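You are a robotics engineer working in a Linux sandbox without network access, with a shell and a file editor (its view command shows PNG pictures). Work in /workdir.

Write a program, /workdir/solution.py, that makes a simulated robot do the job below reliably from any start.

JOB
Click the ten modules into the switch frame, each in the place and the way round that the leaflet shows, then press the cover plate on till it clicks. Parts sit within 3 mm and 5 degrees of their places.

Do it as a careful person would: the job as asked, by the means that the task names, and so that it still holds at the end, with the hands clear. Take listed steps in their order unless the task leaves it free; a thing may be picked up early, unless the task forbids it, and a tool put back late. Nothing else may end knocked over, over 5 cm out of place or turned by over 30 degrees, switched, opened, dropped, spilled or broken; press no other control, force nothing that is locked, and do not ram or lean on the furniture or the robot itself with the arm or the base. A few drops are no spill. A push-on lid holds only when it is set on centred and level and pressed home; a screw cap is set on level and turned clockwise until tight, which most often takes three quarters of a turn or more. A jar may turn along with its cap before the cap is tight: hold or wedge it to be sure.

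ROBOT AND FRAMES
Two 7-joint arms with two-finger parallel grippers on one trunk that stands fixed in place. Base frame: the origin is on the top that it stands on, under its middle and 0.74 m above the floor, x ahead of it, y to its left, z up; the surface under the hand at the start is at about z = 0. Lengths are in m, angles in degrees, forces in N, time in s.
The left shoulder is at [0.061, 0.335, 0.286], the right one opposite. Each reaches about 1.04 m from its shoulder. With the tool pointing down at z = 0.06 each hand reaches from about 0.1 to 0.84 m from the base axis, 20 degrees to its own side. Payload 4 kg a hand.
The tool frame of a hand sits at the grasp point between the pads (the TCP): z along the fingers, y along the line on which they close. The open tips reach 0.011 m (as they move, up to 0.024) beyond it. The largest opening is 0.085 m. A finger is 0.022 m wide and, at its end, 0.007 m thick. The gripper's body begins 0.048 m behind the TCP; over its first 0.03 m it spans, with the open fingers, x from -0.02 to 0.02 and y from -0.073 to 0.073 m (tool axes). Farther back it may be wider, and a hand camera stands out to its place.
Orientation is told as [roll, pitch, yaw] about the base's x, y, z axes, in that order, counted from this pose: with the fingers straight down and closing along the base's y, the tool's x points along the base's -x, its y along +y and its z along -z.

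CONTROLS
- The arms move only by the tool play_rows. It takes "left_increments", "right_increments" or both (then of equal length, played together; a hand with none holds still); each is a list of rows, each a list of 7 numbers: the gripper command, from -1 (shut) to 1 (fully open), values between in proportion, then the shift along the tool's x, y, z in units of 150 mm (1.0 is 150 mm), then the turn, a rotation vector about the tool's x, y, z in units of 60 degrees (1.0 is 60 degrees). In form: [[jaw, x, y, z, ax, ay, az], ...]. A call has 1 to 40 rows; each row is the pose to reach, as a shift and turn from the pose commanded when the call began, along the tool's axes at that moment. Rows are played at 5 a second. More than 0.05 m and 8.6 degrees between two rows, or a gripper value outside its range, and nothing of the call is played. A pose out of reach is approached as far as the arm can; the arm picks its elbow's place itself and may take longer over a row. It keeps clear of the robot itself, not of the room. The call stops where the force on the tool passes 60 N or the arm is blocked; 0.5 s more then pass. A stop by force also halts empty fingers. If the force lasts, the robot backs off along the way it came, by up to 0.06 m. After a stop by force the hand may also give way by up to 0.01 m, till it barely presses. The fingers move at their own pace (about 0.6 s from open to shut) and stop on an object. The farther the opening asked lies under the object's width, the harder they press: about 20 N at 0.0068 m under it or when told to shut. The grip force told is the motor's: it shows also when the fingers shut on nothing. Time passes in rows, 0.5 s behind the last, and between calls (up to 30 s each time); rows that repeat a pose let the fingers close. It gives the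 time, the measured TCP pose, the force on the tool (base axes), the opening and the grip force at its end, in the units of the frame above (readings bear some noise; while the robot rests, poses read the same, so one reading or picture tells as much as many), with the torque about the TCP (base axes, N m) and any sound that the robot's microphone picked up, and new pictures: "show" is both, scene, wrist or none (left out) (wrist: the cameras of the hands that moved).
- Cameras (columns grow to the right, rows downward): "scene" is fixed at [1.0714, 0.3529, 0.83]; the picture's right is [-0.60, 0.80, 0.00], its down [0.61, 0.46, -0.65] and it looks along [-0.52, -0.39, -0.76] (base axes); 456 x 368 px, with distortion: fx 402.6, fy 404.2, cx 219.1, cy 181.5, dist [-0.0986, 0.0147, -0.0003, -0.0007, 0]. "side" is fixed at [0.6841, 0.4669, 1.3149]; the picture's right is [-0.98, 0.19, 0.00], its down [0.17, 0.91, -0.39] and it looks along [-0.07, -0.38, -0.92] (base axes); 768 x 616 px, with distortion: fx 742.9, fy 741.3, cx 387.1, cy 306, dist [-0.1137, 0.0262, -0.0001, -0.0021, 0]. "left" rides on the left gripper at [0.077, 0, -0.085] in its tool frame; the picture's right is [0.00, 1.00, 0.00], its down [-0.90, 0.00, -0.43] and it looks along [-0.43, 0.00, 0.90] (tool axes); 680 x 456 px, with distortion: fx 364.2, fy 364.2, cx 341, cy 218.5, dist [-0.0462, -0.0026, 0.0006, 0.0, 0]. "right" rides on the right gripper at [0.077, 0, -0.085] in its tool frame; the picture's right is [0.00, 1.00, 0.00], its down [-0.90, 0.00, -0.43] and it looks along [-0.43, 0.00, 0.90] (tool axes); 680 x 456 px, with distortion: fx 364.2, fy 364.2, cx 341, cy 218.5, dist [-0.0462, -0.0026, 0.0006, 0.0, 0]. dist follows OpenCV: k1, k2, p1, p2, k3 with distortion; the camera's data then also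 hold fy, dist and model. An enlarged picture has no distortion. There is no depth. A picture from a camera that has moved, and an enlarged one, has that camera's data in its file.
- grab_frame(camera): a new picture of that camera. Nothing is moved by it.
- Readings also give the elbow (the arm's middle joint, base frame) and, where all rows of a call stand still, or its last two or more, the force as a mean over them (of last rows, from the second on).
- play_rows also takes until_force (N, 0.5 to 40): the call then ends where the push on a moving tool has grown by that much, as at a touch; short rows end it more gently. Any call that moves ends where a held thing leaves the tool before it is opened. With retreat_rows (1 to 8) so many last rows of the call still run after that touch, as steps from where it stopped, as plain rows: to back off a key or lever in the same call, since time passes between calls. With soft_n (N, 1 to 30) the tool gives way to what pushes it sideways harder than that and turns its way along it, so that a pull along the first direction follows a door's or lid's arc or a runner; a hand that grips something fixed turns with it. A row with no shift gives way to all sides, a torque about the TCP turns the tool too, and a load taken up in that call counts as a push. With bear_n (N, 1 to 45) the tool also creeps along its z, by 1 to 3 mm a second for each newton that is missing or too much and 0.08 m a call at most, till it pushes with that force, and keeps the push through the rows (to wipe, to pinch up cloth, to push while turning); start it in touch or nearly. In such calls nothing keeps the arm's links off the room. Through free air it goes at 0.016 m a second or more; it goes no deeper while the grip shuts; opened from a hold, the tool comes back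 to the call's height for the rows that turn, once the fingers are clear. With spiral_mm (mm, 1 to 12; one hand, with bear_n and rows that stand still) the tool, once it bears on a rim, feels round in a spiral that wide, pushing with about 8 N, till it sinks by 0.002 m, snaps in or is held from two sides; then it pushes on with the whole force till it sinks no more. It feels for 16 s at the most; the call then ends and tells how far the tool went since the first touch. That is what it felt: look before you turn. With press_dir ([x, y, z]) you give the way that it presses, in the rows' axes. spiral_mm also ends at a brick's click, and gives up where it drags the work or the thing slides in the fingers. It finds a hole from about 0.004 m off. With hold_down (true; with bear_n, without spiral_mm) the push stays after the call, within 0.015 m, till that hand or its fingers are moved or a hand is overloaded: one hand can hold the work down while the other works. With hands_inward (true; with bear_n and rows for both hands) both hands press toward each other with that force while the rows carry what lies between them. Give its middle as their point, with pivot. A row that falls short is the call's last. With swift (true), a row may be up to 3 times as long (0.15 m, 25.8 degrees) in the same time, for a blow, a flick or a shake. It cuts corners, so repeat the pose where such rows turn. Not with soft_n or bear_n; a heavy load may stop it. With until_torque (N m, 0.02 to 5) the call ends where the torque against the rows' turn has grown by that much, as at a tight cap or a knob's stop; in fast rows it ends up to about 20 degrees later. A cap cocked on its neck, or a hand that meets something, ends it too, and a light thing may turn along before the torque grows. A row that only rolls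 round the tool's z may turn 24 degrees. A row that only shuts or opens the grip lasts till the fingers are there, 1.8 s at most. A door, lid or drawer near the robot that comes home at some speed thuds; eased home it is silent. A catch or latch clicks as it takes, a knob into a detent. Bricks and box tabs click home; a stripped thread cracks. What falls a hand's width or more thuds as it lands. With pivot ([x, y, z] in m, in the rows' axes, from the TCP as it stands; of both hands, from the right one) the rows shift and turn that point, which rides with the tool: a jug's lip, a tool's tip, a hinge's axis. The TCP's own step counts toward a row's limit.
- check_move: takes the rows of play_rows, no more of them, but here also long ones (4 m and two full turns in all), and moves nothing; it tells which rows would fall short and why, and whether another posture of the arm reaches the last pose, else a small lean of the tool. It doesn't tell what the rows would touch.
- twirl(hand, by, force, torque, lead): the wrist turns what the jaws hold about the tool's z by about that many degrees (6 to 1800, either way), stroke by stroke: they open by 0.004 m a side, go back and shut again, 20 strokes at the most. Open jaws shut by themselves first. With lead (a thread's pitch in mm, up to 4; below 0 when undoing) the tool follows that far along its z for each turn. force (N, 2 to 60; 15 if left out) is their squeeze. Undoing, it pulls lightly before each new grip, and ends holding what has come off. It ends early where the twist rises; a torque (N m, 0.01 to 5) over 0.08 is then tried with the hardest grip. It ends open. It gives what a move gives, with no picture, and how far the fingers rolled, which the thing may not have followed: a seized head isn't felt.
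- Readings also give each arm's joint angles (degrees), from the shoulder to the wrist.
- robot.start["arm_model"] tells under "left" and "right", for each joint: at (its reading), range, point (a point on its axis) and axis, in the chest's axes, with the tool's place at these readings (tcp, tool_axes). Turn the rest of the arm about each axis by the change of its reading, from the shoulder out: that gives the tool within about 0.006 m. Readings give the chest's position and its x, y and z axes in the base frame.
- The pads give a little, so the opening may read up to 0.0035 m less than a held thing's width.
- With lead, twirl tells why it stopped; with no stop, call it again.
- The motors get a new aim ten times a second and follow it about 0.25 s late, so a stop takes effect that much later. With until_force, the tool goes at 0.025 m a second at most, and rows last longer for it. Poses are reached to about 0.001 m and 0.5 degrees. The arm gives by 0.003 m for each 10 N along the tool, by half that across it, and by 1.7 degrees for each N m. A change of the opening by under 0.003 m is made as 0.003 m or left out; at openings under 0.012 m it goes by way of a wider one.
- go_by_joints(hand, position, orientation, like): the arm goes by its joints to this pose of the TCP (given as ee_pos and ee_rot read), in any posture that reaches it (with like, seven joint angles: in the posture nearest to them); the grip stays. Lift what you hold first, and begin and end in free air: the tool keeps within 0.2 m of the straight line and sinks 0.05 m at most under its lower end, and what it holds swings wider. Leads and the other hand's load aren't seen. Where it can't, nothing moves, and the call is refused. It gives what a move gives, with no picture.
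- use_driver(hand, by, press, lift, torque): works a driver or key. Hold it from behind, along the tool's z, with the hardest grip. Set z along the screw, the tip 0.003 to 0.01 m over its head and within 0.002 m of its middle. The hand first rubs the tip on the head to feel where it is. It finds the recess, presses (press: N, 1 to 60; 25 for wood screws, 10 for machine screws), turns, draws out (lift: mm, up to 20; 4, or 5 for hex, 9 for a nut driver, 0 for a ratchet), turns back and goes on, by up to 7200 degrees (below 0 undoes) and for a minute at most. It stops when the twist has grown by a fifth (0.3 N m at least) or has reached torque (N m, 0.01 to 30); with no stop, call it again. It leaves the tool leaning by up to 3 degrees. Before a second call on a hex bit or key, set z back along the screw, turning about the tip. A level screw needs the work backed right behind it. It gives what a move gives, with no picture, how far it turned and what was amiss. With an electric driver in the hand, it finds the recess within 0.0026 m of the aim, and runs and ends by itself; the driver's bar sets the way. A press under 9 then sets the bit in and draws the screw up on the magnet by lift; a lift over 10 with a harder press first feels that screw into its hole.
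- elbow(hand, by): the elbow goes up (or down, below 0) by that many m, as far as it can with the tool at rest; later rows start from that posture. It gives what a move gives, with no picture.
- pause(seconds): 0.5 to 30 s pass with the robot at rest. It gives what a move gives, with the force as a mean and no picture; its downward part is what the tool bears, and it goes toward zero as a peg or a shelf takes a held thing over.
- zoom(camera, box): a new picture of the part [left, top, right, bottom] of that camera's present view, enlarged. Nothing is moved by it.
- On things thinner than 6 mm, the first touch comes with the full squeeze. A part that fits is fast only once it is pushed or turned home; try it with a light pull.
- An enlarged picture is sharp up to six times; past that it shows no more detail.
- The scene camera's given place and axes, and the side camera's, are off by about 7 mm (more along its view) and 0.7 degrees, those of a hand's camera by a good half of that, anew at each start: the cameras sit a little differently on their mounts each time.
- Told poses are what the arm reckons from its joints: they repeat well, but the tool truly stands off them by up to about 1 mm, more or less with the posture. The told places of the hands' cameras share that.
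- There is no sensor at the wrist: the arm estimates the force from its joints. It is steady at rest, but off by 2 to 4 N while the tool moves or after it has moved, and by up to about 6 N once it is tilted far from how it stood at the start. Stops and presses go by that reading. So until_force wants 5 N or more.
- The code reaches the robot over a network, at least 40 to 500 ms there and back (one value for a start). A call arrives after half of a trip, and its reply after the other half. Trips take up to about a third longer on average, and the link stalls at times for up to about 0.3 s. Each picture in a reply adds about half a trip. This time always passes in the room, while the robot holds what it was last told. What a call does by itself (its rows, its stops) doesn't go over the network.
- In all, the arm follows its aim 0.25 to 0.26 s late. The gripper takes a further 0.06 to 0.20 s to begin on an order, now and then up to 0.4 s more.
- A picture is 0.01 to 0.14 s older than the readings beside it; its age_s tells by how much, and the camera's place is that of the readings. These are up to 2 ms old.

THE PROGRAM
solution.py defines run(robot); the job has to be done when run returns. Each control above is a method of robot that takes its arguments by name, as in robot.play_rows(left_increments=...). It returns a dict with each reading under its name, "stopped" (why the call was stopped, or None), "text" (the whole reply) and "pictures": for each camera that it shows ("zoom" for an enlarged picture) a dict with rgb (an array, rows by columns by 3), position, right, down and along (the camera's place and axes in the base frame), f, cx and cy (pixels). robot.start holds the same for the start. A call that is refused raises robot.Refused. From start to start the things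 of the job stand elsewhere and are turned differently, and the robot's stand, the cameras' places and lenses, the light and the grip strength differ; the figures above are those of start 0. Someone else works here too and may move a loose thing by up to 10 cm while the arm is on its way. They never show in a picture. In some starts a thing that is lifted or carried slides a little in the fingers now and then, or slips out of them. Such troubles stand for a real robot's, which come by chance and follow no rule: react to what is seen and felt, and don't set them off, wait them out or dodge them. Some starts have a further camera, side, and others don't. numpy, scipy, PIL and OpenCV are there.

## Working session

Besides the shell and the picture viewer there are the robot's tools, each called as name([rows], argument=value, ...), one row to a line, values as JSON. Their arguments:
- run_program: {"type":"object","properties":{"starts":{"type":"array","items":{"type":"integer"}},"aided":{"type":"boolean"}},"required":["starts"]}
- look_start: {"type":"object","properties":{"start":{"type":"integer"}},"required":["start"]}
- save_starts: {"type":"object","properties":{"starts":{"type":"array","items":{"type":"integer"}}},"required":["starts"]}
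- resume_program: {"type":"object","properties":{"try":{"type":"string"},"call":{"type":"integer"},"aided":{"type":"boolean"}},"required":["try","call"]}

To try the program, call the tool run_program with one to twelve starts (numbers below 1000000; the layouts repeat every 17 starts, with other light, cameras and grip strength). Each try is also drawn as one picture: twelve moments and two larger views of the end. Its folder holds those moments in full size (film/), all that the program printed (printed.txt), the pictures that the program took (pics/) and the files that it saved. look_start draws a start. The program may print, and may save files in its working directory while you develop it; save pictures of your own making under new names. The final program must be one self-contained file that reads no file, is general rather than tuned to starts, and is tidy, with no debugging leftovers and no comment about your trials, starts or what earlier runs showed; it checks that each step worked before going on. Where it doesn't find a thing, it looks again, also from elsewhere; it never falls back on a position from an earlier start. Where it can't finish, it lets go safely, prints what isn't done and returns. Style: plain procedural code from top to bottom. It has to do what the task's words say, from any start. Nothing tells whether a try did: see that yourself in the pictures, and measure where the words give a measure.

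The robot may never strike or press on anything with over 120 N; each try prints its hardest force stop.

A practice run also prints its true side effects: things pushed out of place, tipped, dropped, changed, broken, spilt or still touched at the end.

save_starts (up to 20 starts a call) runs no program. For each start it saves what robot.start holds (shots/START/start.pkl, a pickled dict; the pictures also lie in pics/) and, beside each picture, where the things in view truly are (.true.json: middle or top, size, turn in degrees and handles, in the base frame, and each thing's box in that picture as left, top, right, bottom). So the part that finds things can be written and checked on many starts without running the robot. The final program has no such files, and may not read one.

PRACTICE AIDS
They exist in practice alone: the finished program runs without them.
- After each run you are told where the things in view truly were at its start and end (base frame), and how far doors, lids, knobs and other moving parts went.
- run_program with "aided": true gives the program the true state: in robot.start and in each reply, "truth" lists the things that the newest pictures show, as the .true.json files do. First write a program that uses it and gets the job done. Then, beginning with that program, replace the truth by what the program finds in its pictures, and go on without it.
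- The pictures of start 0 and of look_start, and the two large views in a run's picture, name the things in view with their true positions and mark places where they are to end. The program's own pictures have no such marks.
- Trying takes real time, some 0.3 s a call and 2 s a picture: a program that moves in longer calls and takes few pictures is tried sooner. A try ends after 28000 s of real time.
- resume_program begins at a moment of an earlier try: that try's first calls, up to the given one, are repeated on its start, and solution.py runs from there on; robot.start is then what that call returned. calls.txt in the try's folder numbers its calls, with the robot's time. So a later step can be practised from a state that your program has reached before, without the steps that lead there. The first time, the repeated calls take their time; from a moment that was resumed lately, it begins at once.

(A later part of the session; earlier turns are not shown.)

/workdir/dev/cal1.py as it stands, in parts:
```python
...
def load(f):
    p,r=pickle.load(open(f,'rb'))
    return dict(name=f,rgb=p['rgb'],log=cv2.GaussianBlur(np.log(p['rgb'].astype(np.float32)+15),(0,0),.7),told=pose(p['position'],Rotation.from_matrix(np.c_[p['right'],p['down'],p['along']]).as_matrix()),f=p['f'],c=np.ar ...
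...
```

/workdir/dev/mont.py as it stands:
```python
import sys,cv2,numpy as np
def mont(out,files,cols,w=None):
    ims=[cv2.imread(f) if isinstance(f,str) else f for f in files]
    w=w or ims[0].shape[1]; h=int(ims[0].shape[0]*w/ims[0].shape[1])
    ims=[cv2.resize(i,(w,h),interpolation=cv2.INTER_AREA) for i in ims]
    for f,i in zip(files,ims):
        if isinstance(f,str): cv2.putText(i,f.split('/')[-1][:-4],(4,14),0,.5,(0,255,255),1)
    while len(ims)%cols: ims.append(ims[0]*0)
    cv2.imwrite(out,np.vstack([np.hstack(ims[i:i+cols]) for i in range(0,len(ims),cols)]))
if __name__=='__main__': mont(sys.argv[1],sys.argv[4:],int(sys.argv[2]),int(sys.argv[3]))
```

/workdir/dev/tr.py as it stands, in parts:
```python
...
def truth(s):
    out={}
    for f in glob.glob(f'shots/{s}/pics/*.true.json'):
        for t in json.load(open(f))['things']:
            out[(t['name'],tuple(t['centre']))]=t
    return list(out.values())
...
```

```bash
cd /workdir && cat dev/cal2.py && cat dev/tr.py && cat solution.py && cat shots/0/pics/000_scene.true.json | head -c 3000
```

```text
from cal1 import *
from mont import mont
m0=np.array([-0.51,0.65,-2.6,0.6,-0.49,0.69])
def mod_e(d):
    bx,by,ch,cx,cy,fz,fx,fy,tz,tc=d
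    body=[ring(0,bx-cx,by-cy),ring(ch,bx,by),ring(fz,bx,by)]; fl=[ring(fz,fx,fy),ring(tz,fx,fy),ring(31,fx-tc,fy-tc)]
    return loft_edges(body)+loft_edges(fl),[body,fl,[ring(31,8.5,18),ring(33,8.5,18)]]
views=[load(f'runs/003_start0/mz{n}.pkl') for n in range(8,13)]+[load(f'runs/006_start0/mz{n}.pkl') for n in(0,2,3,4)]
def Tf(t): return pose(t[:3]*MM,turn(Z,t[3])@turn(Y,t[4]))@pose([0,0,-.0175])
x,ims=solve(views,lambda d,d0:shape_fixed(mod_e,d,d0,.002),[9.4,19,4,1.5,1.5,22,11,22.5,30,.8],Tf,[421,175,11,231,85],m0,False,[2,1.5,1,.7,.5,.4,.3,.25])
def cov_e(d):
    hx,hy,row,wx,wy,th=d
    so=[[ring(0,hx,hy),ring(-th,hx,hy)]]; e=loft_edges(so[0])
    for y in(-row,row): e+=outline(ring(0,wx,wy,0,y))
    return e,so
views=[load(f'runs/006_start0/cz{n}.pkl') for n in range(4)]+[load(f'runs/005_start0/cz{n}.pkl') for n in range(3)]
x,im2=solve(views,lambda d,d0:shape_fixed(cov_e,d,d0,.006),[89,74,36,68,23,8],lambda t:flat_pose(*(t[:3]*MM),t[3]),[858,-45,26,-171],m0,False,[3,2,1.5,1,.7,.5,.4])
mont('view/a.png',ims[:6]+im2[:3],3,560)
import json,glob,pickle,numpy as np
def truth(s):
    out={}
    for f in glob.glob(f'shots/{s}/pics/*.true.json'):
        for t in json.load(open(f))['things']:
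            out[(t['name'],tuple(t['centre']))]=t
    return list(out.values())
if __name__=='__main__':
  for s in range(17):
    d=pickle.load(open(f'shots/{s}/start.pkl','rb'))
    print('START',s, d['left_ee_pos'],d['right_ee_pos'],d['chest position'], d['pictures']['scene']['position'], d['pictures']['scene']['rgb'].shape,d['pictures']['left']['rgb'].shape, d['pictures']['left']['f'], d['arm_model']['left']['point'][1])
    if s<5:
      for t in sorted(truth(s),key=lambda t:t['name']): print('   ',t['name'],t['centre'],t['size'],t['yaw'],t['tilt'],{k:v for k,v in t.items() if k not in('name','centre','size','yaw','tilt','box','foot_top_z')})
    else:
      for t in sorted(truth(s),key=lambda t:t['name']):
        if t['name'] in('leaflet','cover plate') or 'frame' in t['name']: print('   ',t['name'],t['centre'],t['size'],t['yaw'],t['tilt'])
      print('   ',[ (t['name'][:5],t['tilt']) for t in sorted(truth(s),key=lambda t:t['name'])])
import numpy as np, cv2, pickle
from scipy.spatial.transform import Rotation as Rot
R0=np.diag([-1.,1,-1])
ST={'jaw':{'left':1.,'right':1.}}
def rot(ax,deg):
    ax=np.array(ax,float); return Rot.from_rotvec(ax/np.linalg.norm(ax)*np.radians(deg)).as_matrix()
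def ori(yaw=0,pitch=0): return rot([0,0,1],yaw)@rot([0,1,0],pitch)@R0
def pose(h):
    r=ST['r']; return np.array(r[h+'_ee_pos']), Rot.from_euler('xyz',r[h+'_ee_rot'],degrees=True).as_matrix()@R0
def keep(r): ST['r']=r; return r
def move(robot,h,p=None,R=None,jaw=None,step=0.04,turn=8,hold=0,**kw):
    p0,Rc=pose(h)
    p=p0 if p is None else np.array(p,float); R=Rc if R is None else R
    if jaw is not None: ST['jaw'][h]=jaw
    d=Rc.T@(p-p0); w=Rot.from_matrix(Rc.T@R).as_rotvec(degrees=True)
    n=int(max(1,np.ceil(np.linalg.norm(d)/step),np.ceil(np.linalg.norm(w)/turn)))
    n=min(n,40-hold)
    rows=[[ST['jaw'][h],*(d*k/n/.15),*(w*k/n/60)] for k in list(range(1,n+1))+[n]*hold]
    r=keep(robot.play_rows(**{h+'_increments':[[float(x) for x in q] for q in rows]},**kw))
    p1,R1=pose(h)
    print(h,'to',np.round(p,4),'err',np.round((p1-p)*1e3,1),round(np.degrees(Rot.from_matrix(R1.T@R).magnitude()),2),'J',r[h+'_joint angles'],'F',r[h+'_contact_force'],'gap',r[h+'_finger_gap'],r['stopped'])
    return r
def project(pic,P):
    d=np.atleast_2d(P)-pic['position']; z=d@pic['along']; x=d@pic['right']/z; y=d@pic['down']/z
    if 'dist' in pic:
        k1,k2,p1,p2,k3=pic['dist']; r2=x*x+y*y; s=1+k1*r2+k2*r2*r2
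        x,y=x*s+2*p1*x*y+p2*(r2+2*x*x), y*s+p1*(r2+2*y*y)+2*p2*x*y
    return np.c_[pic['f']*x+pic['cx'],pic.get('fy',pic['f'])*y+pic['cy']]
def save(name,pic):
    cv2.imwrite(name+'.png', pic['rgb'][:,:,::-1])
    pickle.dump((pic,{k:v for k,v in ST['r'].items() if k not in('pictures',)}),open(name+'.pkl','wb'))
def grab(robot,cam,name):
    p=robot.grab_frame(camera=cam)['pictures'][cam]; ST[cam]=p; save(name,p); return p
def zoomat(robot,cam,P,rad,name):
    pic=ST[cam]; c=project(pic,P)[0]; z=(np.array(P)-pic['position'])@pic['along']; r=rad/z*pic['f']
    H,W=pic['rgb'].shape[:2]
    box=[max(0,c[0]-r),max(0,c[1]-r),min(W,c[0]+r),min(H,c[1]+r)]
    try: p=robot.zoom(camera=cam,box=[int(b) for b in box])['pictures']['zoom']; save(name,p); return p
    except robot.Refused as e: print('refused',name,e)
def lookpose(P,dist,yaw,pitch):
    R=ori(yaw,pitch); al=R@np.array([-.43,0,.9028]); 
    return np.array(P)-al*dist-R@np.array([.077,0,-.085]),R
ARM={}
def load_arm(start):
    for h in('left','right'):
        m=start['arm_model'][h]; P=np.array(m['point']+[m['tcp']]); A=np.array(m['axis']); T=np.array(m['tool_axes']).T
        for i in range(7):
            R=rot(A[i],-m['at'][i]); P[i+1:]=(P[i+1:]-P[i])@R.T+P[i]; A[i+1:]=A[i+1:]@R.T; T=R@T
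        ARM[h]=dict(P=P+start['chest position'],A=np.round(A),T=np.round(T),lim=np.array(m['range']),sg=np.round(A).sum(1))
def postures(h,p,R):
    a=ARM[h]; P=a['P']; S=np.array([P[0,0],P[0,1],P[1,2]]); l1,l2,l3=P[3,2]-P[1,2],P[5,2]-P[3,2],P[7,2]-P[5,2]
    d=p-l3*R[:,2]-S; n=np.linalg.norm(d)
    if n>l1+l2-.004 or n<.2: return np.zeros((0,7))
    u=d/n; v=np.array([0,0,1.])-u*u[2]; v/=np.linalg.norm(v); w=np.cross(u,v)
    c=(l1*l1+n*n-l2*l2)/(2*n); psi=np.radians(np.arange(-90,91,10.))[:,None]
    E=c*u+np.sqrt(l1*l1-c*c)*(np.cos(psi)*v+np.sin(psi)*w)
    zu=E/l1; zf=(d-E)/l2; y=np.cross(zu,zf); y/=np.linalg.norm(y,axis=1)[:,None]
    U=np.stack([np.cross(y,zu),y,zu],2); F=np.stack([np.cross(y,zf),y,zf],2)
    s=Rot.from_matrix(U).as_euler('ZYZ',degrees=True); t=Rot.from_matrix(F.transpose(0,2,1)@R@a['T'].T).as_euler('ZYZ',degrees=True)
    e=np.degrees(np.arccos(np.sum(zu*zf,1)))[:,None]
    fl=lambda x:x*[1,-1,1]+[180,0,180]
    Q=np.vstack([np.hstack([i,e,j]) for i in(s,fl(s)) for j in(t,fl(t))])*a['sg']
    Q=(Q+180)%360-180
    return Q[np.all((Q>a['lim'][:,0]+6)&(Q<a['lim'][:,1]-6),1)]
def go(robot,h,p,R):
    p=np.array(p,float); Q=postures(h,p,R); q0=np.array(ST['r'][h+'_joint angles'])
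    if not len(Q): print('no posture',p); return None
    el=np.cos(np.radians(Q[:,1]))
    q=Q[np.argmin(np.abs(Q-q0).sum(1)*.2-300*el)]
    t=ST['r']['t']
    try: r=keep(robot.go_by_joints(hand=h,position=[float(x) for x in p],orientation=[float(x) for x in Rot.from_matrix(R@R0).as_euler('xyz',degrees=True)],like=[float(x) for x in q]))
    except robot.Refused as e: print('REFUSED',e); return None
    p1,R1=pose(h)
    print(h,'go',np.round(p,3),'dt',round(r['t']-t,1),'dq',np.abs(q-q0).max().round(),'err',np.round((p1-p)*1e3,1),round(np.degrees(Rot.from_matrix(R1.T@R).magnitude()),2),'dJ',np.round(r[h+'_joint angles']-q,0),'q',q.round(),r['stopped'])
    return r
def J(mm): return mm/85.2*2-1
def txt(): 
    print('   >>',[l for l in ST['r']['text'].split('\n') if not l.startswith(('right_','chest','left_el','left_j','left_mo','left_ee_rot'))])
def run(robot):
    keep(robot.start); ST['side']=robot.start['pictures']['side']; load_arm(robot.start)
    go(robot,'right',[.25,-.25,.35],ori(0,0))
    h='left'
    for g in (45,26,0):
        go(robot,h,[.52,.22,.04],ori(180,0)); move(robot,h,jaw=J(g),hold=2)
        move(robot,h,[.52,.22,.012],step=.001,until_force=6); txt()
        keep(robot.pause(seconds=.5)); txt()
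        move(robot,h,[.52,.22,.04])
    Rm=rot([0,0,1],231)@rot([0,1,0],84.6); pm=np.array([.42086,.17516,.0113])-Rm[:,2]*.0175
    TIP=.022
    RG=rot([0,1,0],-45)@np.diag([1.,-1,-1]); pG=np.array([0,0,.0265])-RG[:,2]*TIP
    for fl in (np.eye(3),rot([0,0,1],180)):
        R=Rm@RG@fl; p=pm+Rm@pG; print(R[:,2],R[:,0],len(postures(h,p,R)))
    fl=rot([0,0,1],180) if (Rm@RG)[2,0]>0 else np.eye(3)
    RG=RG@fl; R=Rm@RG
    move(robot,h,[.5,.2,.16],jaw=J(60))
    go(robot,h,p+[0,0,.08],R); grab(robot,h,'a0')
    move(robot,h,p+[0,0,.02],R); move(robot,h,p,R,step=.01,hold=1); grab(robot,h,'a1')
    move(robot,h,jaw=-1); txt(); grab(robot,h,'a2')
    move(robot,h,p+[0,0,.08],R,step=.02); txt(); grab(robot,h,'a3'); zoomat(robot,h,pose(h)[0]+R[:,2]*.025,.035,'az3')
    Rm=rot([0,0,1],0); pm=np.array([.55,.22,0]); R=Rm@RG; p=pm+Rm@pG
    go(robot,h,p+[0,0,.08],R); txt(); grab(robot,h,'a4');zoomat(robot,h,pose(h)[0]+R[:,2]*.025,.035,'az4')
    move(robot,h,p+[0,0,.008],R); move(robot,h,p+[0,0,-.003],R,step=.002,until_force=5); txt()
    move(robot,h,jaw=J(60)); txt(); move(robot,h,p+[0,0,.08],R,step=.02); grab(robot,h,'a5')
    R=ori(180,0); p=pm+[0,0,.0235+TIP]
    go(robot,h,p+[0,0,.05],R); grab(robot,h,'a6'); zoomat(robot,h,pm+[0,0,.02],.035,'az6')
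    move(robot,h,p,R,step=.015,hold=1); move(robot,h,jaw=-1); txt()
    move(robot,h,p+[0,0,.1],R,step=.02); grab(robot,h,'a7');zoomat(robot,h,pose(h)[0]+R[:,2]*.025,.035,'az7')
    Rf=rot([0,0,1],179.8); ps=np.array([.6197,.0229,.0484])+Rf@[.05625,.036,0]
    R=ori(179.8,0); p=ps+[0,0,.0015+TIP]
    go(robot,h,p+[0,0,.05],R); move(robot,h,p+[0,0,.028],R); move(robot,h,p+[0,0,.028],R); grab(robot,h,'a8');zoomat(robot,h,ps+[0,0,.01],.045,'az8')
    move(robot,h,p+[0,0,-.003],R,step=.003,until_force=8); txt()
    for k in range(3):
        move(robot,h,pose(h)[0]-[0,0,.006],R,step=.001,until_force=15); txt()
        keep(robot.pause(seconds=.5)); txt()
        if 'click' in ST['r']['text']: break
    move(robot,h,jaw=J(60)); txt(); move(robot,h,p+[0,0,.05],R,step=.02); txt(); grab(robot,h,'a9');zoomat(robot,h,ps,.045,'az9')
    move(robot,h,jaw=-1); move(robot,h,p+[0,0,.02],R); move(robot,h,bear_n=30,hold=8); txt(); move(robot,h,p+[0,0,.05],R); txt()
{"time_s": 0.0, "things": [{"name": "light switch", "centre": [0.473, 0.016, 0.011], "size": [0.022, 0.045, 0.035], "yaw": -56.0, "tilt": 85, "foot_top_z": [-0.002, 0.023], "box": [243, 187, 257, 206]}, {"name": "light switch", "centre": [0.421, 0.175, 0.011], "size": [0.022, 0.045, 0.035], "yaw": 51.0, "tilt": 85, "foot_top_z": [-0.002, 0.023], "box": [302, 205, 322, 222]}, {"name": "fan regulator", "centre": [0.649, -0.1, 0.022], "size": [0.044, 0.045, 0.043], "yaw": -8.0, "tilt": 0, "foot_top_z": [0.0, 0.043], "box": [158, 202, 184, 228]}, {"name": "light switch", "centre": [0.278, 0.123, 0.011], "size": [0.022, 0.045, 0.035], "yaw": -32.0, "tilt": 85, "foot_top_z": [-0.002, 0.023], "box": [312, 162, 329, 180]}, {"name": "light switch", "centre": [0.671, -0.198, 0.011], "size": [0.022, 0.045, 0.035], "yaw": -153.0, "tilt":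 85, "foot_top_z": [-0.002, 0.023], "box": [127, 196, 147, 212]}, {"name": "power switch", "centre": [0.264, -0.028, 0.011], "size": [0.022, 0.045, 0.035], "yaw": 156.0, "tilt": 85, "foot_top_z": [-0.002, 0.023], "box": [269, 137, 286, 154]}, {"name": "indicator module", "centre": [0.572, -0.186, 0.011], "size": [0.022, 0.045, 0.034], "yaw": 115.0, "tilt": 85, "foot_top_z": [-0.002, 0.023], "box": [159, 173, 175, 191]}, {"name": "socket module", "centre": [0.799, 0.147, 0.016], "size": [0.044, 0.045, 0.031], "yaw": 34.0, "tilt": 0, "foot_top_z": [0.0, 0.031], "box": [201, 308, 224, 334]}, {"name": "blank module", "centre": [0.458, -0.158, 0.01], "size": [0.022, 0.045, 0.031], "yaw": 66.0, "tilt": 85, "foot_top_z": [-0.002, 0.023], "box": [192, 154, 209, 172]}, {"name": "charger module", "centre": [0.386, -0.086, 0.01], "size": [0.022, 0.045, 0.031], "yaw": -154.0, "tilt": 85, "foot_top_z": [-0.002, 0.023], "box": [229, 154, 245, 168]}, {"name": "cover plate", "centre": [0.858, -0.045, 0.022], "size": [0.178, 0.148, 0.008], "yaw": -171.0, "tilt": 0, "foot_top_z": [0.018, 0.026], "box": [72, 243, 178, 342]}, {"name": "leaflet", "centre": [0.62, -0.346, 0.133], "size": [0.42, 0.193, 0.265], "yaw": -180.0, "tilt": 0, "foot_top_z": [0.0, 0.265], "box": [1, 46, 188, 236]}, {"name": "insulating tape roll", "centre": [0.16, -0.378, 0.009], "size": [0.058, 0.058, 0.018], "yaw": -180.0, "tilt": 0, "foot_top_z": [0.0, 0.018], "box": [198, 79, 215, 93]}]}
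```

View /workdir/start0/pics/000_side.png

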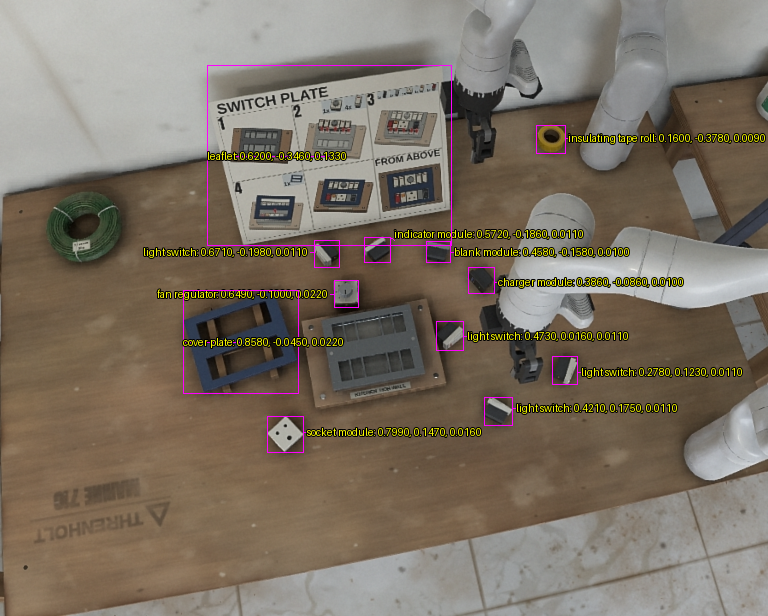

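```bash
cd /workdir && cat dev/cal1.py dev/mont.py dev/col.py dev/leaf.py; ls runs/007_start0 runs/006_start0 runs/005_start0 runs/003_start0 | tr '\n' ' '
```

```text
import numpy as np, cv2, pickle, sys
from scipy.spatial.transform import Rotation
from scipy.spatial import ConvexHull
from scipy.optimize import least_squares
MM=1e-3; X,Y,Z=np.eye(3)
exec(open('src/10_geom.py').read())
def load(f):
    p,r=pickle.load(open(f,'rb'))
    return dict(name=f,rgb=p['rgb'],log=cv2.GaussianBlur(np.log(p['rgb'].astype(np.float32)+15),(0,0),.7),told=pose(p['position'],Rotation.from_matrix(np.c_[p['right'],p['down'],p['along']]).as_matrix()),f=p['f'],c=np.array([p['cx'],p['cy']]))
def proj(v,C,P):
    q=(P-C[:3,3])@C[:3,:3]; return q[:,:2]/q[:,2:]*v['f']+v['c']
def match(v,C,sh,T,reach):
    P=apply(T,sh['points']); uv=proj(v,C,P); t=proj(v,C,P+MM*sh['tangents']@T[:3,:3].T)-uv
    t/=np.linalg.norm(t,axis=1)[:,None]; n=t[:,::-1]*[1,-1]
    H,W=v['rgb'].shape[:2]; sc=v['f']/np.linalg.norm(T[:3,3]-C[:3,3])
    ok=~hidden(P,C[:3,3],sh,T)&(uv>5).all(1)&(uv<[W-5,H-5]).all(1)
    r=max(reach*sc,1.5); k=np.arange(-int(2*r)-3,int(2*r)+4)
    m=(uv[:,None]+k[None,:,None]*n[:,None])
    pr=sum(cv2.remap(v['log'],(m+j*t[:,None]).astype(np.float32),None,1,borderMode=cv2.BORDER_REPLICATE) for j in(-2,0,2))/3
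    g=np.linalg.norm(pr[:,2:]-pr[:,:-2],axis=2); a,b,c=g[:,:-2],g[:,1:-1],g[:,2:]
    off=k[2:-2]+.5*(a-c)/np.minimum(a-2*b+c,-1e-6)
    s=np.where((b>=a)&(b>c)&(b>.04),np.sqrt(np.minimum(b,.4)),0)*np.exp(-.5*(off/r)**2)
    i=s.argmax(1); j=np.arange(len(i)); w=s[j,i]*ok
    return n,np.sum(n*uv,1)+np.clip(off[j,i],-99,99),w,sc
def cam(v,m): return v['told']@pose(m[:3]*MM,Rotation.from_rotvec(m[3:],degrees=True).as_matrix())
def draw(v,C,sh,T):
    im=v['rgb'][:,:,::-1].copy(); P=apply(T,sh['points'])
    for u in proj(v,C,P[~hidden(P,C[:3,3],sh,T)]): cv2.circle(im,tuple(int(x) for x in u.round()),1,(0,0,255),-1)
    return im
def solve(views,build,d0,Tf,t0,m0,freem,reaches,wd=.05):
    nv=len(views); d0=np.array(d0,float); nd=len(d0); nt=len(t0)
    x=np.r_[d0,t0,m0,np.zeros(6*nv)]
    def un(x): return build(x[:nd],d0),Tf(x[nd:nd+nt]),[nudged(cam(v,x[nd+nt:nd+nt+6]),x[nd+nt+6+6*i:][:6]*np.r_[[MM]*3,[.002]*3]) for i,v in enumerate(views)]
    for reach in reaches:
        sh,T,Cs=un(x); M=[match(v,C,sh,T,reach*MM) for v,C in zip(views,Cs)]
        def res(x):
            sh,T,Cs=un(x); P=apply(T,sh['points'])
            return np.concatenate([(np.sum(proj(v,C,P)*n,1)-tg)/sc/MM*w/reach for v,C,(n,tg,w,sc) in zip(views,Cs,M)]+[x[nd+nt+6:]*1.0,(x[nd+nt:nd+nt+6]-m0)*(.01 if freem else 100),(x[:nd]-d0)*(wd if reach<1.1 else 30)])
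        x=least_squares(res,x,max_nfev=4,diff_step=None).x
    print('dims',x[:nd].round(2),'T',x[nd:nd+nt].round(2),'mount',x[nd+nt:nd+nt+6].round(2)); print(x[nd+nt+6:].reshape(-1,6).round(1))
    sh,T,Cs=un(x); return x,[draw(v,C,sh,T) for v,C in zip(views,Cs)]
def shape_fixed(ef,d,d0,sp):
    e,s=ef(d); e0,_=ef(d0); P=[];Tn=[]
    for (a,b),(a0,b0) in zip(e,e0):
        n=int(np.linalg.norm(b0-a0)/sp)
        if n>1:
            k=(np.arange(n)+1)[:,None]/(n+1); P.append(a+(b-a)*k); Tn.append(np.tile((b-a)/np.linalg.norm(b-a),(n,1)))
    return dict(points=np.vstack(P),tangents=np.vstack(Tn),planes=[np.unique(ConvexHull(np.vstack(c)).equations.round(6),axis=0) for c in s])
def frame_e(d):
    hx,hy,row,sy,sx,wx,p1,p2,th=d
    e=outline(ring(0,hx,hy)); so=[[ring(0,hx,hy),ring(-th,hx,hy)]]; e+=outline(ring(-th,hx,hy))
    for y in(-row,row):
        for x,w in((-p2,sx),(-p1,sx),(0,wx),(p1,sx),(p2,sx)): e+=outline(ring(0,w,sy,x,y))
    return e,so
if __name__=='__main__':
    views=[load(f'runs/006_start0/fz{n}.pkl') for n in(0,1,2,3,4,5,7,8)]
    x,ims=solve(views,lambda d,d0:shape_fixed(frame_e,d,d0,.006),[83,68,36,19.3,9.9,21.1,33.75,56.25,5],lambda t:flat_pose(*(t[:3]*MM),t[3]),[619.5,23.5,49,180.5],np.array([-2.5,0,0,0,0,0.]),True,[4,3,2,1.5,1,.7,.5,.4])
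    from mont import mont; mont('view/a.png',ims[:4],2,680)
import sys,cv2,numpy as np
def mont(out,files,cols,w=None):
    ims=[cv2.imread(f) if isinstance(f,str) else f for f in files]
    w=w or ims[0].shape[1]; h=int(ims[0].shape[0]*w/ims[0].shape[1])
    ims=[cv2.resize(i,(w,h),interpolation=cv2.INTER_AREA) for i in ims]
    for f,i in zip(files,ims):
        if isinstance(f,str): cv2.putText(i,f.split('/')[-1][:-4],(4,14),0,.5,(0,255,255),1)
    while len(ims)%cols: ims.append(ims[0]*0)
    cv2.imwrite(out,np.vstack([np.hstack(ims[i:i+cols]) for i in range(0,len(ims),cols)]))
if __name__=='__main__': mont(sys.argv[1],sys.argv[4:],int(sys.argv[2]),int(sys.argv[3]))
import cv2,numpy as np,pickle
from mont import mont
def chroma(rgb):
    L=np.log(cv2.GaussianBlur(rgb.astype(np.float32),(0,0),1)+6)
    return np.dstack([L[...,0]-L[...,2],L[...,1]-(L[...,0]+L[...,2])/2])
ims=[]
for s,c in [(17,'left'),(18,'left'),(33,'left'),(50,'right'),(54321,'left'),(1,'left'),(9,'right'),(1002,'left'),(4,'left'),(2,'scene'),(13,'scene'),(16,'scene')]:
    rgb=pickle.load(open(f'shots/{s}/start.pkl','rb'))['pictures'][c]['rgb']; ch=chroma(rgb)
    a=ch[...,0]; sel=(a>np.percentile(a,75))&(a<np.percentile(a,97)); w=np.median(ch[sel],0)
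    br=rgb.sum(2)>np.percentile(rgb.sum(2),97)
    print(s,c,'wood',w.round(2),'bright',np.median(ch[br],0).round(2),'woodrgb',np.median(rgb[sel],0))
    d=np.linalg.norm((ch-w)*[1,2],axis=2)
    ims.append(cv2.applyColorMap(np.clip(d*400,0,255).astype(np.uint8),cv2.COLORMAP_TURBO))
mont('view/a.png',ims,4,450)
from xlib import *
from tr import truth
from mont import mont
ims=[]
for s,c in [(0,'side'),(12,'side'),(50,'right'),(9,'right'),(13,'scene'),(16,'scene')]:
    pic=pickle.load(open(f'shots/{s}/start.pkl','rb'))['pictures'][c]
    t=[t for t in truth(s) if t['name']=='leaflet'][0]; R=rot([0,0,1],t['yaw']); o=np.array(t['centre'])*[1,1,0]
    im=pic['rgb'][:,:,::-1].copy()
    def line(a,b,col):
        uv=project(pic,np.linspace(a,b,30))
        for u in uv: cv2.circle(im,tuple(int(x) for x in u.round()),1,col,-1)
    C=[o+R@p for p in ([-.21,-.0965,0],[.21,-.0965,0],[.21,.035,.265],[-.21,.035,.265])]
    for i in range(4): line(C[i],C[(i+1)%4],(0,0,255))
    for x in(-.21,.21): line(o+R@[x,.0965,0],o+R@[x,.035,.265],(255,0,0))
    if s!=16: line([0,-.45,0],[1.2,-.45,0],(0,255,0))
    for z in (0,.1):
        for a,b in(([.05,.05,z],[.05,-.05,z]),([.05,.05,z],[-.05,.05,z]),([.05,-.05,z],[-.05,-.05,z])): line(a,b,(0,255,255))
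    line([0,0,.1],[-.15,0,.9],(255,0,255))
    ims.append(im)
mont('view/a.png',ims,3,620)
runs/003_start0: calls.txt f0.pkl f0.png f1.pkl f1.png f2.pkl f2.png f3.pkl f3.png f4.pkl f4.png f5.pkl f5.png f6.pkl f6.png f7.pkl f7.png film film.png fz0.pkl fz0.png fz1.pkl fz1.png fz2.pkl fz2.png fz3.pkl fz3.png fz4.pkl fz4.png fz5.pkl fz5.png fz6.pkl fz6.png fz7.pkl fz7.png g0.pkl g0.png g1.pkl g1.png g10.pkl g10.png g11.pkl g11.png g12.pkl g12.png g2.pkl g2.png g3.pkl g3.png g4.pkl g4.png g5.pkl g5.png g6.pkl g6.png g7.pkl g7.png g8.pkl g8.png g9.pkl g9.png m10.pkl m10.png m11.pkl m11.png m12.pkl m12.png m8.pkl m8.png m9.pkl m9.png mz10.pkl mz10.png mz11.pkl mz11.png mz12.pkl mz12.png mz8.pkl mz8.png mz9.pkl mz9.png pics printed.txt solution.py  runs/005_start0: c0.pkl c0.png c1.pkl c1.png c2.pkl c2.png c3.pkl c3.png c4.pkl c4.png c5.pkl c5.png c6.pkl c6.png c7.pkl c7.png c8.pkl c8.png c9.pkl c9.png calls.txt cz0.pkl cz0.png cz1.pkl cz1.png cz2.pkl cz2.png cz3.pkl cz3.png cz4.pkl cz4.png cz5.pkl cz5.png cz6.pkl cz6.png cz7.pkl cz7.png cz8.pkl cz8.png cz9.pkl cz9.png film film.png p0.pkl p0.png p1.pkl p1.png p2.pkl p2.png p3.pkl p3.png p4.pkl p4.png p5.pkl p5.png p6.pkl p6.png pics pr0.pk pr1.pk pr2.pk pr3.pk pr4.pk pr5.pk pr6.pk printed.txt pz0.pkl pz0.png pz1.pkl pz1.png pz2.pkl pz2.png pz3.pkl pz3.png pz4.pkl pz4.png pz5.pkl pz5.png pz6.pkl pz6.png r0.pkl r0.png r1.pkl r1.png r2.pkl r2.png r3.pkl r3.png r4.pkl r4.png r5.pkl r5.png r6.pkl r6.png solution.py  runs/006_start0: c0.pkl c0.png c1.pkl c1.png c2.pkl c2.png c3.pkl c3.png calls.txt cz0.pkl cz0.png cz1.pkl cz1.png cz2.pkl cz2.png cz3.pkl cz3.png f0.pkl f0.png f1.pkl f1.png f2.pkl f2.png f3.pkl f3.png f4.pkl f4.png f5.pkl f5.png f7.pkl f7.png f8.pkl f8.png film film.png fz0.pkl fz0.png fz1.pkl fz1.png fz2.pkl fz2.png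 fz3.pkl fz3.png fz4.pkl fz4.png fz5.pkl fz5.png fz7.pkl fz7.png fz8.pkl fz8.png m0.pkl m0.png m2.pkl m2.png m3.pkl m3.png m4.pkl m4.png mz0.pkl mz0.png mz2.pkl mz2.png mz3.pkl mz3.png mz4.pkl mz4.png p0.pkl p0.png p1.pkl p1.png p2.pkl p2.png p3.pkl p3.png p4.pkl p4.png p5.pkl p5.png p6.pkl p6.png pics pr0.pk pr1.pk pr2.pk pr3.pk pr4.pk pr5.pk pr6.pk printed.txt py0.pkl py0.png py1.pkl py1.png py2.pkl py2.png py3.pkl py3.png py4.pkl py4.png py5.pkl py5.png py6.pkl py6.png pz0.pkl pz0.png pz1.pkl pz1.png pz2.pkl pz2.png pz3.pkl pz3.png pz4.pkl pz4.png pz5.pkl pz5.png pz6.pkl pz6.png r0.pkl r0.png r1.pkl r1.png r2.pkl r2.png r3.pkl r3.png r4.pkl r4.png r5.pkl r5.png r6.pkl r6.png solution.py  runs/007_start0: a0.pkl a0.png a1.pkl a1.png a2.pkl a2.png a3.pkl a3.png a4.pkl a4.png a5.pkl a5.png a6.pkl a6.png a7.pkl a7.png a8.pkl a8.png a9.pkl a9.png az3.pkl az3.png az4.pkl az4.png az6.pkl az6.png az7.pkl az7.png az8.pkl az8.png az9.pkl az9.png calls.txt film film.png pics printed.txt solution.py 
```

```bash
cd /workdir && python3 dev/mont.py view/a.png 4 420 runs/007_start0/a0.png runs/007_start0/az3.png runs/007_start0/a6.png runs/007_start0/az6.png runs/007_start0/a7.png runs/007_start0/az7.png runs/007_start0/az8.png runs/007_start0/az9.png runs/005_start0/cz0.png runs/005_start0/cz3.png runs/005_start0/cz4.png runs/005_start0/cz5.png runs/005_start0/cz6.png runs/005_start0/cz7.png runs/005_start0/cz8.png runs/005_start0/cz9.png
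```

```text
(no output)
```

View /workdir/view/a.png

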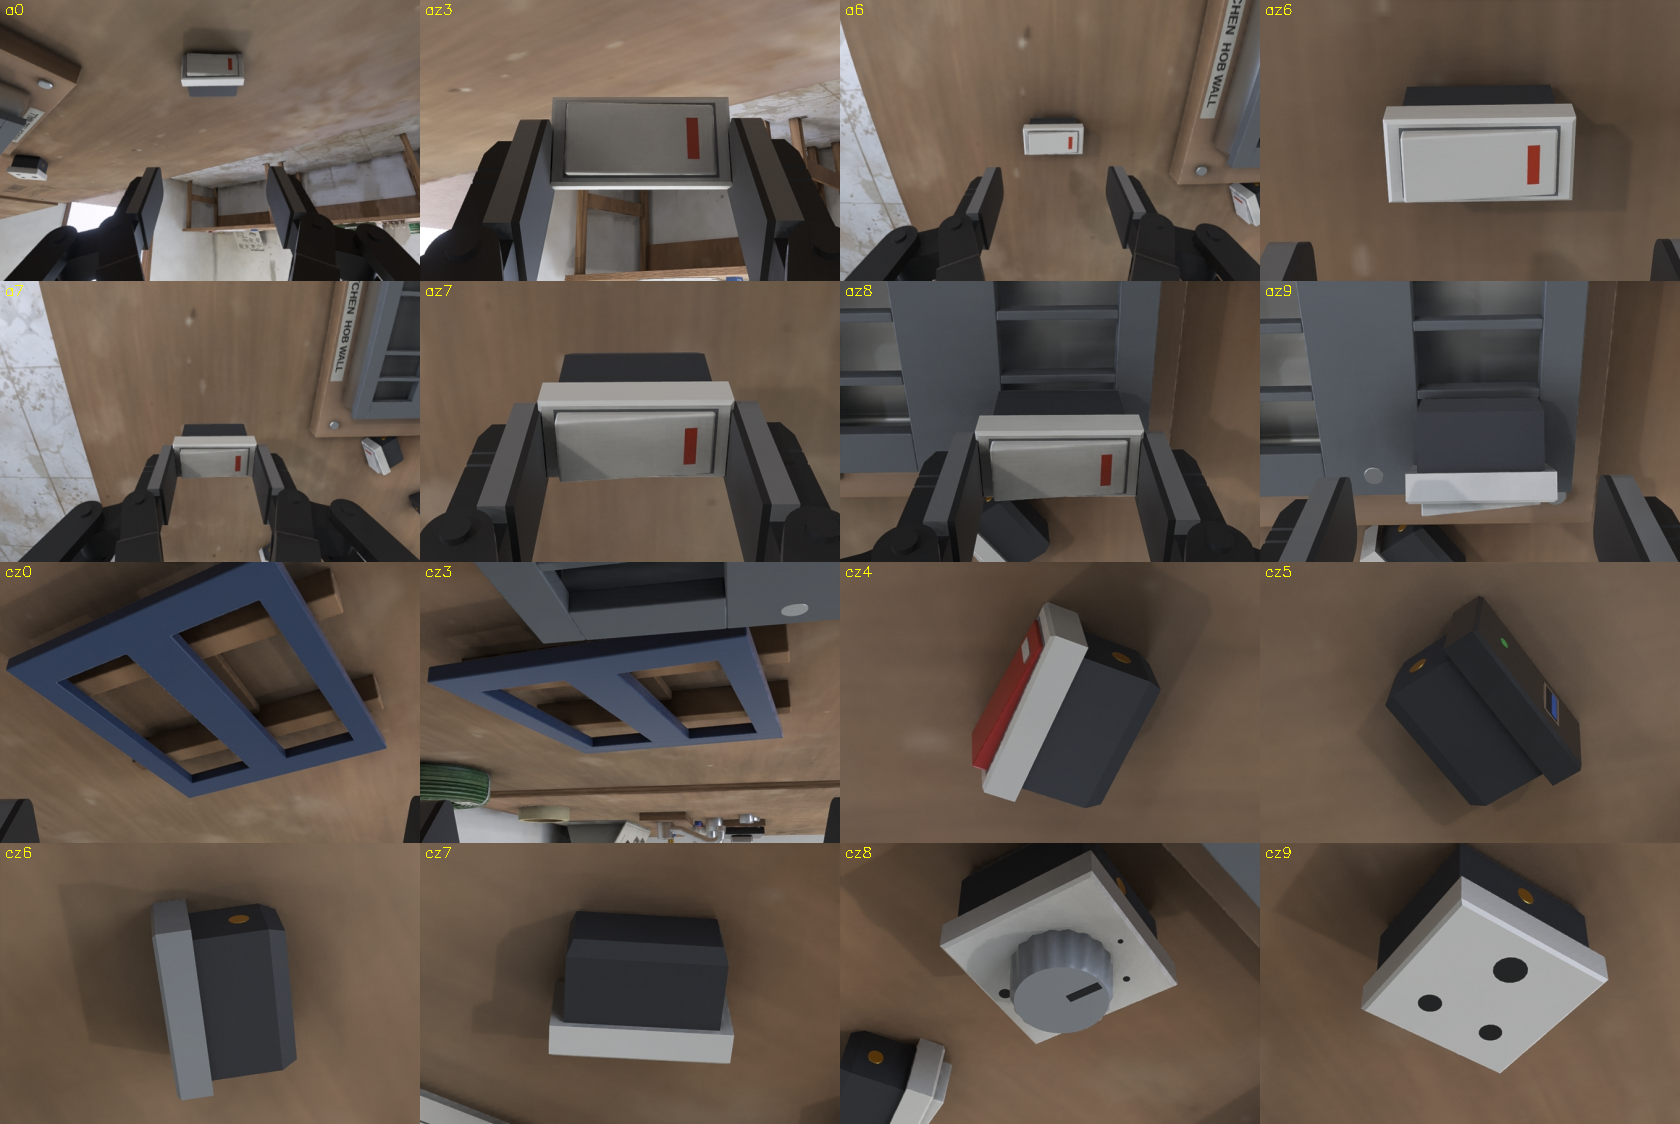

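```bash
cd /workdir && cat > /tmp/q.py <<'E'
import sys; sys.path.insert(0,'dev')
from tr import *
import cv2
from mont import mont
ims=[]
for s in range(17):
    d=pickle.load(open(f'shots/{s}/start.pkl','rb'))
    T={t['name']:t for t in truth(s)}
    g=lambda n:(T[n]['centre'][:2],T[n]['yaw']) if n in T else None
    print(s,d['left_ee_pos'],d['right_ee_pos'],list(d['pictures']),d['pictures']['left']['rgb'].shape[:2],round(d['pictures']['left']['f']),'leaf',g('leaflet'),'cov',g('cover plate'))
    if s in(0,3,5,9,13,16): ims.append(d['pictures']['scene']['rgb'][:,:,::-1])
print(d['arm_model']['left']); print(d['arm_model']['right']['range']); print([k for k in d]); print({k:v for k,v in d['pictures']['left'].items() if k!='rgb'})
mont('view/a.png',ims,3,520)
E
python3 /tmp/q.py
```

```text
0 [0.436, 0.1455, 0.308] [0.4128, -0.2025, 0.3292] ['scene', 'right', 'left', 'side'] (456, 680) 364 leaf ([0.62, -0.346], -180.0) cov ([0.858, -0.045], -171.0)
1 [0.4403, 0.1321, 0.2545] [0.3857, -0.2503, 0.3328] ['scene', 'right', 'left', 'side'] (456, 680) 364 leaf ([0.679, -0.346], -178.0) cov ([0.907, -0.132], -164.0)
2 [0.496, 0.2217, 0.2737] [0.4857, -0.2438, 0.2619] ['scene', 'right', 'left', 'side'] (456, 680) 364 leaf ([0.572, -0.309], -179.0) cov ([0.865, -0.095], -175.0)
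3 [0.4319, 0.1588, 0.3192] [0.5048, -0.3566, 0.3325] ['scene', 'right', 'left', 'side'] (456, 680) 364 leaf ([0.631, -0.352], -179.0) cov ([0.894, -0.085], -175.0)
4 [0.448, 0.1062, 0.2755] [0.4354, -0.3249, 0.2877] ['scene', 'right', 'left', 'side'] (456, 680) 364 leaf ([0.659, -0.346], -180.0) cov ([0.93, 0.014], 173.0)
5 [0.4484, 0.1023, 0.2872] [0.4815, -0.4012, 0.3493] ['scene', 'right', 'left', 'side'] (456, 680) 364 leaf ([0.593, -0.347], -179.0) cov ([0.85, -0.107], 146.0)
6 [0.4312, 0.1594, 0.356] [0.4071, -0.2139, 0.272] ['scene', 'right', 'left', 'side'] (456, 680) 364 leaf ([0.62, -0.346], -180.0) cov ([0.863, -0.092], -171.0)
7 [0.366, 0.0862, 0.3413] [0.498, -0.2184, 0.2748] ['scene', 'right', 'left', 'side'] (456, 680) 364 leaf ([0.579, -0.341], 179.0) cov ([0.891, -0.095], 168.0)
8 [0.4345, 0.1503, 0.3322] [0.4863, -0.2428, 0.2688] ['scene', 'right', 'left', 'side'] (456, 680) 364 leaf ([0.616, -0.347], -179.0) cov ([0.919, -0.118], 149.0)
9 [0.3692, 0.0726, 0.3496] [0.3901, -0.2425, 0.3351] ['scene', 'right', 'left', 'side'] (456, 680) 364 leaf ([0.627, -0.342], -179.0) cov ([0.824, -0.069], -178.0)
10 [0.3669, 0.0822, 0.3436] [0.5242, -0.3442, 0.2767] ['scene', 'right', 'left', 'side'] (456, 680) 364 leaf ([0.62, -0.346], -180.0) cov ([0.876, -0.05], -153.0)
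11 [0.442, 0.1275, 0.2726] [0.4085, -0.2108, 0.3477] ['scene', 'right', 'left', 'side'] (456, 680) 364 leaf ([0.72, -0.34], -180.0) cov ([0.869, -0.094], -159.0)
12 [0.4437, 0.1199, 0.3328] [0.3955, -0.2336, 0.3333] ['scene', 'right', 'left', 'side'] (456, 680) 364 leaf ([0.652, -0.332], -180.0) cov ([0.945, -0.023], 166.0)
13 [0.5397, 0.0668, 0.2833] [0.4316, -0.3305, 0.2759] ['scene', 'right', 'left', 'side'] (456, 680) 364 leaf ([0.419, -0.353], 179.0) cov ([0.642, -0.063], -178.0)
14 [0.4405, 0.1315, 0.2599] [0.4039, -0.2188, 0.279] ['scene', 'right', 'left', 'side'] (456, 680) 364 leaf ([0.62, -0.346], -180.0) cov ([0.908, -0.128], 176.0)
15 [0.4388, 0.138, 0.2575] [0.4199, -0.187, 0.3512] ['scene', 'right', 'left', 'side'] (456, 680) 364 leaf ([0.62, -0.346], -180.0) cov ([0.915, -0.119], -173.0)
16 [0.5715, 0.3991, 0.254] [0.4393, -0.1394, 0.2728] ['scene', 'right', 'left', 'side'] (456, 680) 364 leaf ([0.613, -0.019], -135.0) cov ([0.547, 0.419], -150.0)
{'at': [23.9, 39.32, 60.06, 76.68, -33.65, 82.54, -145.62], 'range': [[-175.0, 175.0], [-126.0, 126.0], [-175.0, 175.0], [2.0, 145.0], [-175.0, 175.0], [-117.0, 117.0], [-175.0, 175.0]], 'point': [[0.06, 0.33, -0.1283], [0.0622, 0.3349, 0.0], [0.1866, 0.2867, 0.1628], [0.3111, 0.2281, 0.322], [0.4844, 0.3401, 0.2915], [0.5712, 0.3992, 0.2778], [0.5714, 0.399, 0.1103]], 'axis': [[0.0, 0.0, -1.0], [0.4051, 0.9143, 0.0], [0.5793, -0.2567, 0.7736], [-0.4107, 0.7279, 0.5491], [0.8186, 0.5596, -0.1296], [-0.5644, 0.8255, -0.0004], [0.0005, -0.0001, -1.0]], 'slides': [False, False, False, False, False, False, False], 'tcp': [0.5714, 0.399, -0.0317], 'tool_axes': [[-1.0, 0.0004, -0.0005], [0.0004, 1.0, -0.0001], [0.0005, -0.0001, -1.0]]}
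[[-175.0, 175.0], [-126.0, 126.0], [-175.0, 175.0], [2.0, 145.0], [-175.0, 175.0], [-117.0, 117.0], [-175.0, 175.0]]
['stopped', 'text', 't', 'left_ee_pos', 'left_ee_rot', 'left_contact_force', 'left_moment', 'left_finger_gap', 'left_finger_force', 'left_joint angles', 'left_elbow', 'right_ee_pos', 'right_ee_rot', 'right_contact_force', 'right_moment', 'right_finger_gap', 'right_finger_force', 'right_joint angles', 'right_elbow', 'chest position', 'chest axes', 'pictures', 'arm_model']
{'position': array([0.4942, 0.3996, 0.3388]), 'right': array([ 3.e-04,  1.e+00, -8.e-04]), 'down': array([9.030e-01, 1.000e-04, 4.297e-01]), 'along': array([ 4.297e-01, -9.000e-04, -9.030e-01]), 'f': 364.2, 'cx': 341.0, 'cy': 218.5, 'fy': 364.2, 'dist': array([-0.0462, -0.0026,  0.0006,  0.    ,  0.    ]), 'model': 'radial', 'age_s': 0.046}
```

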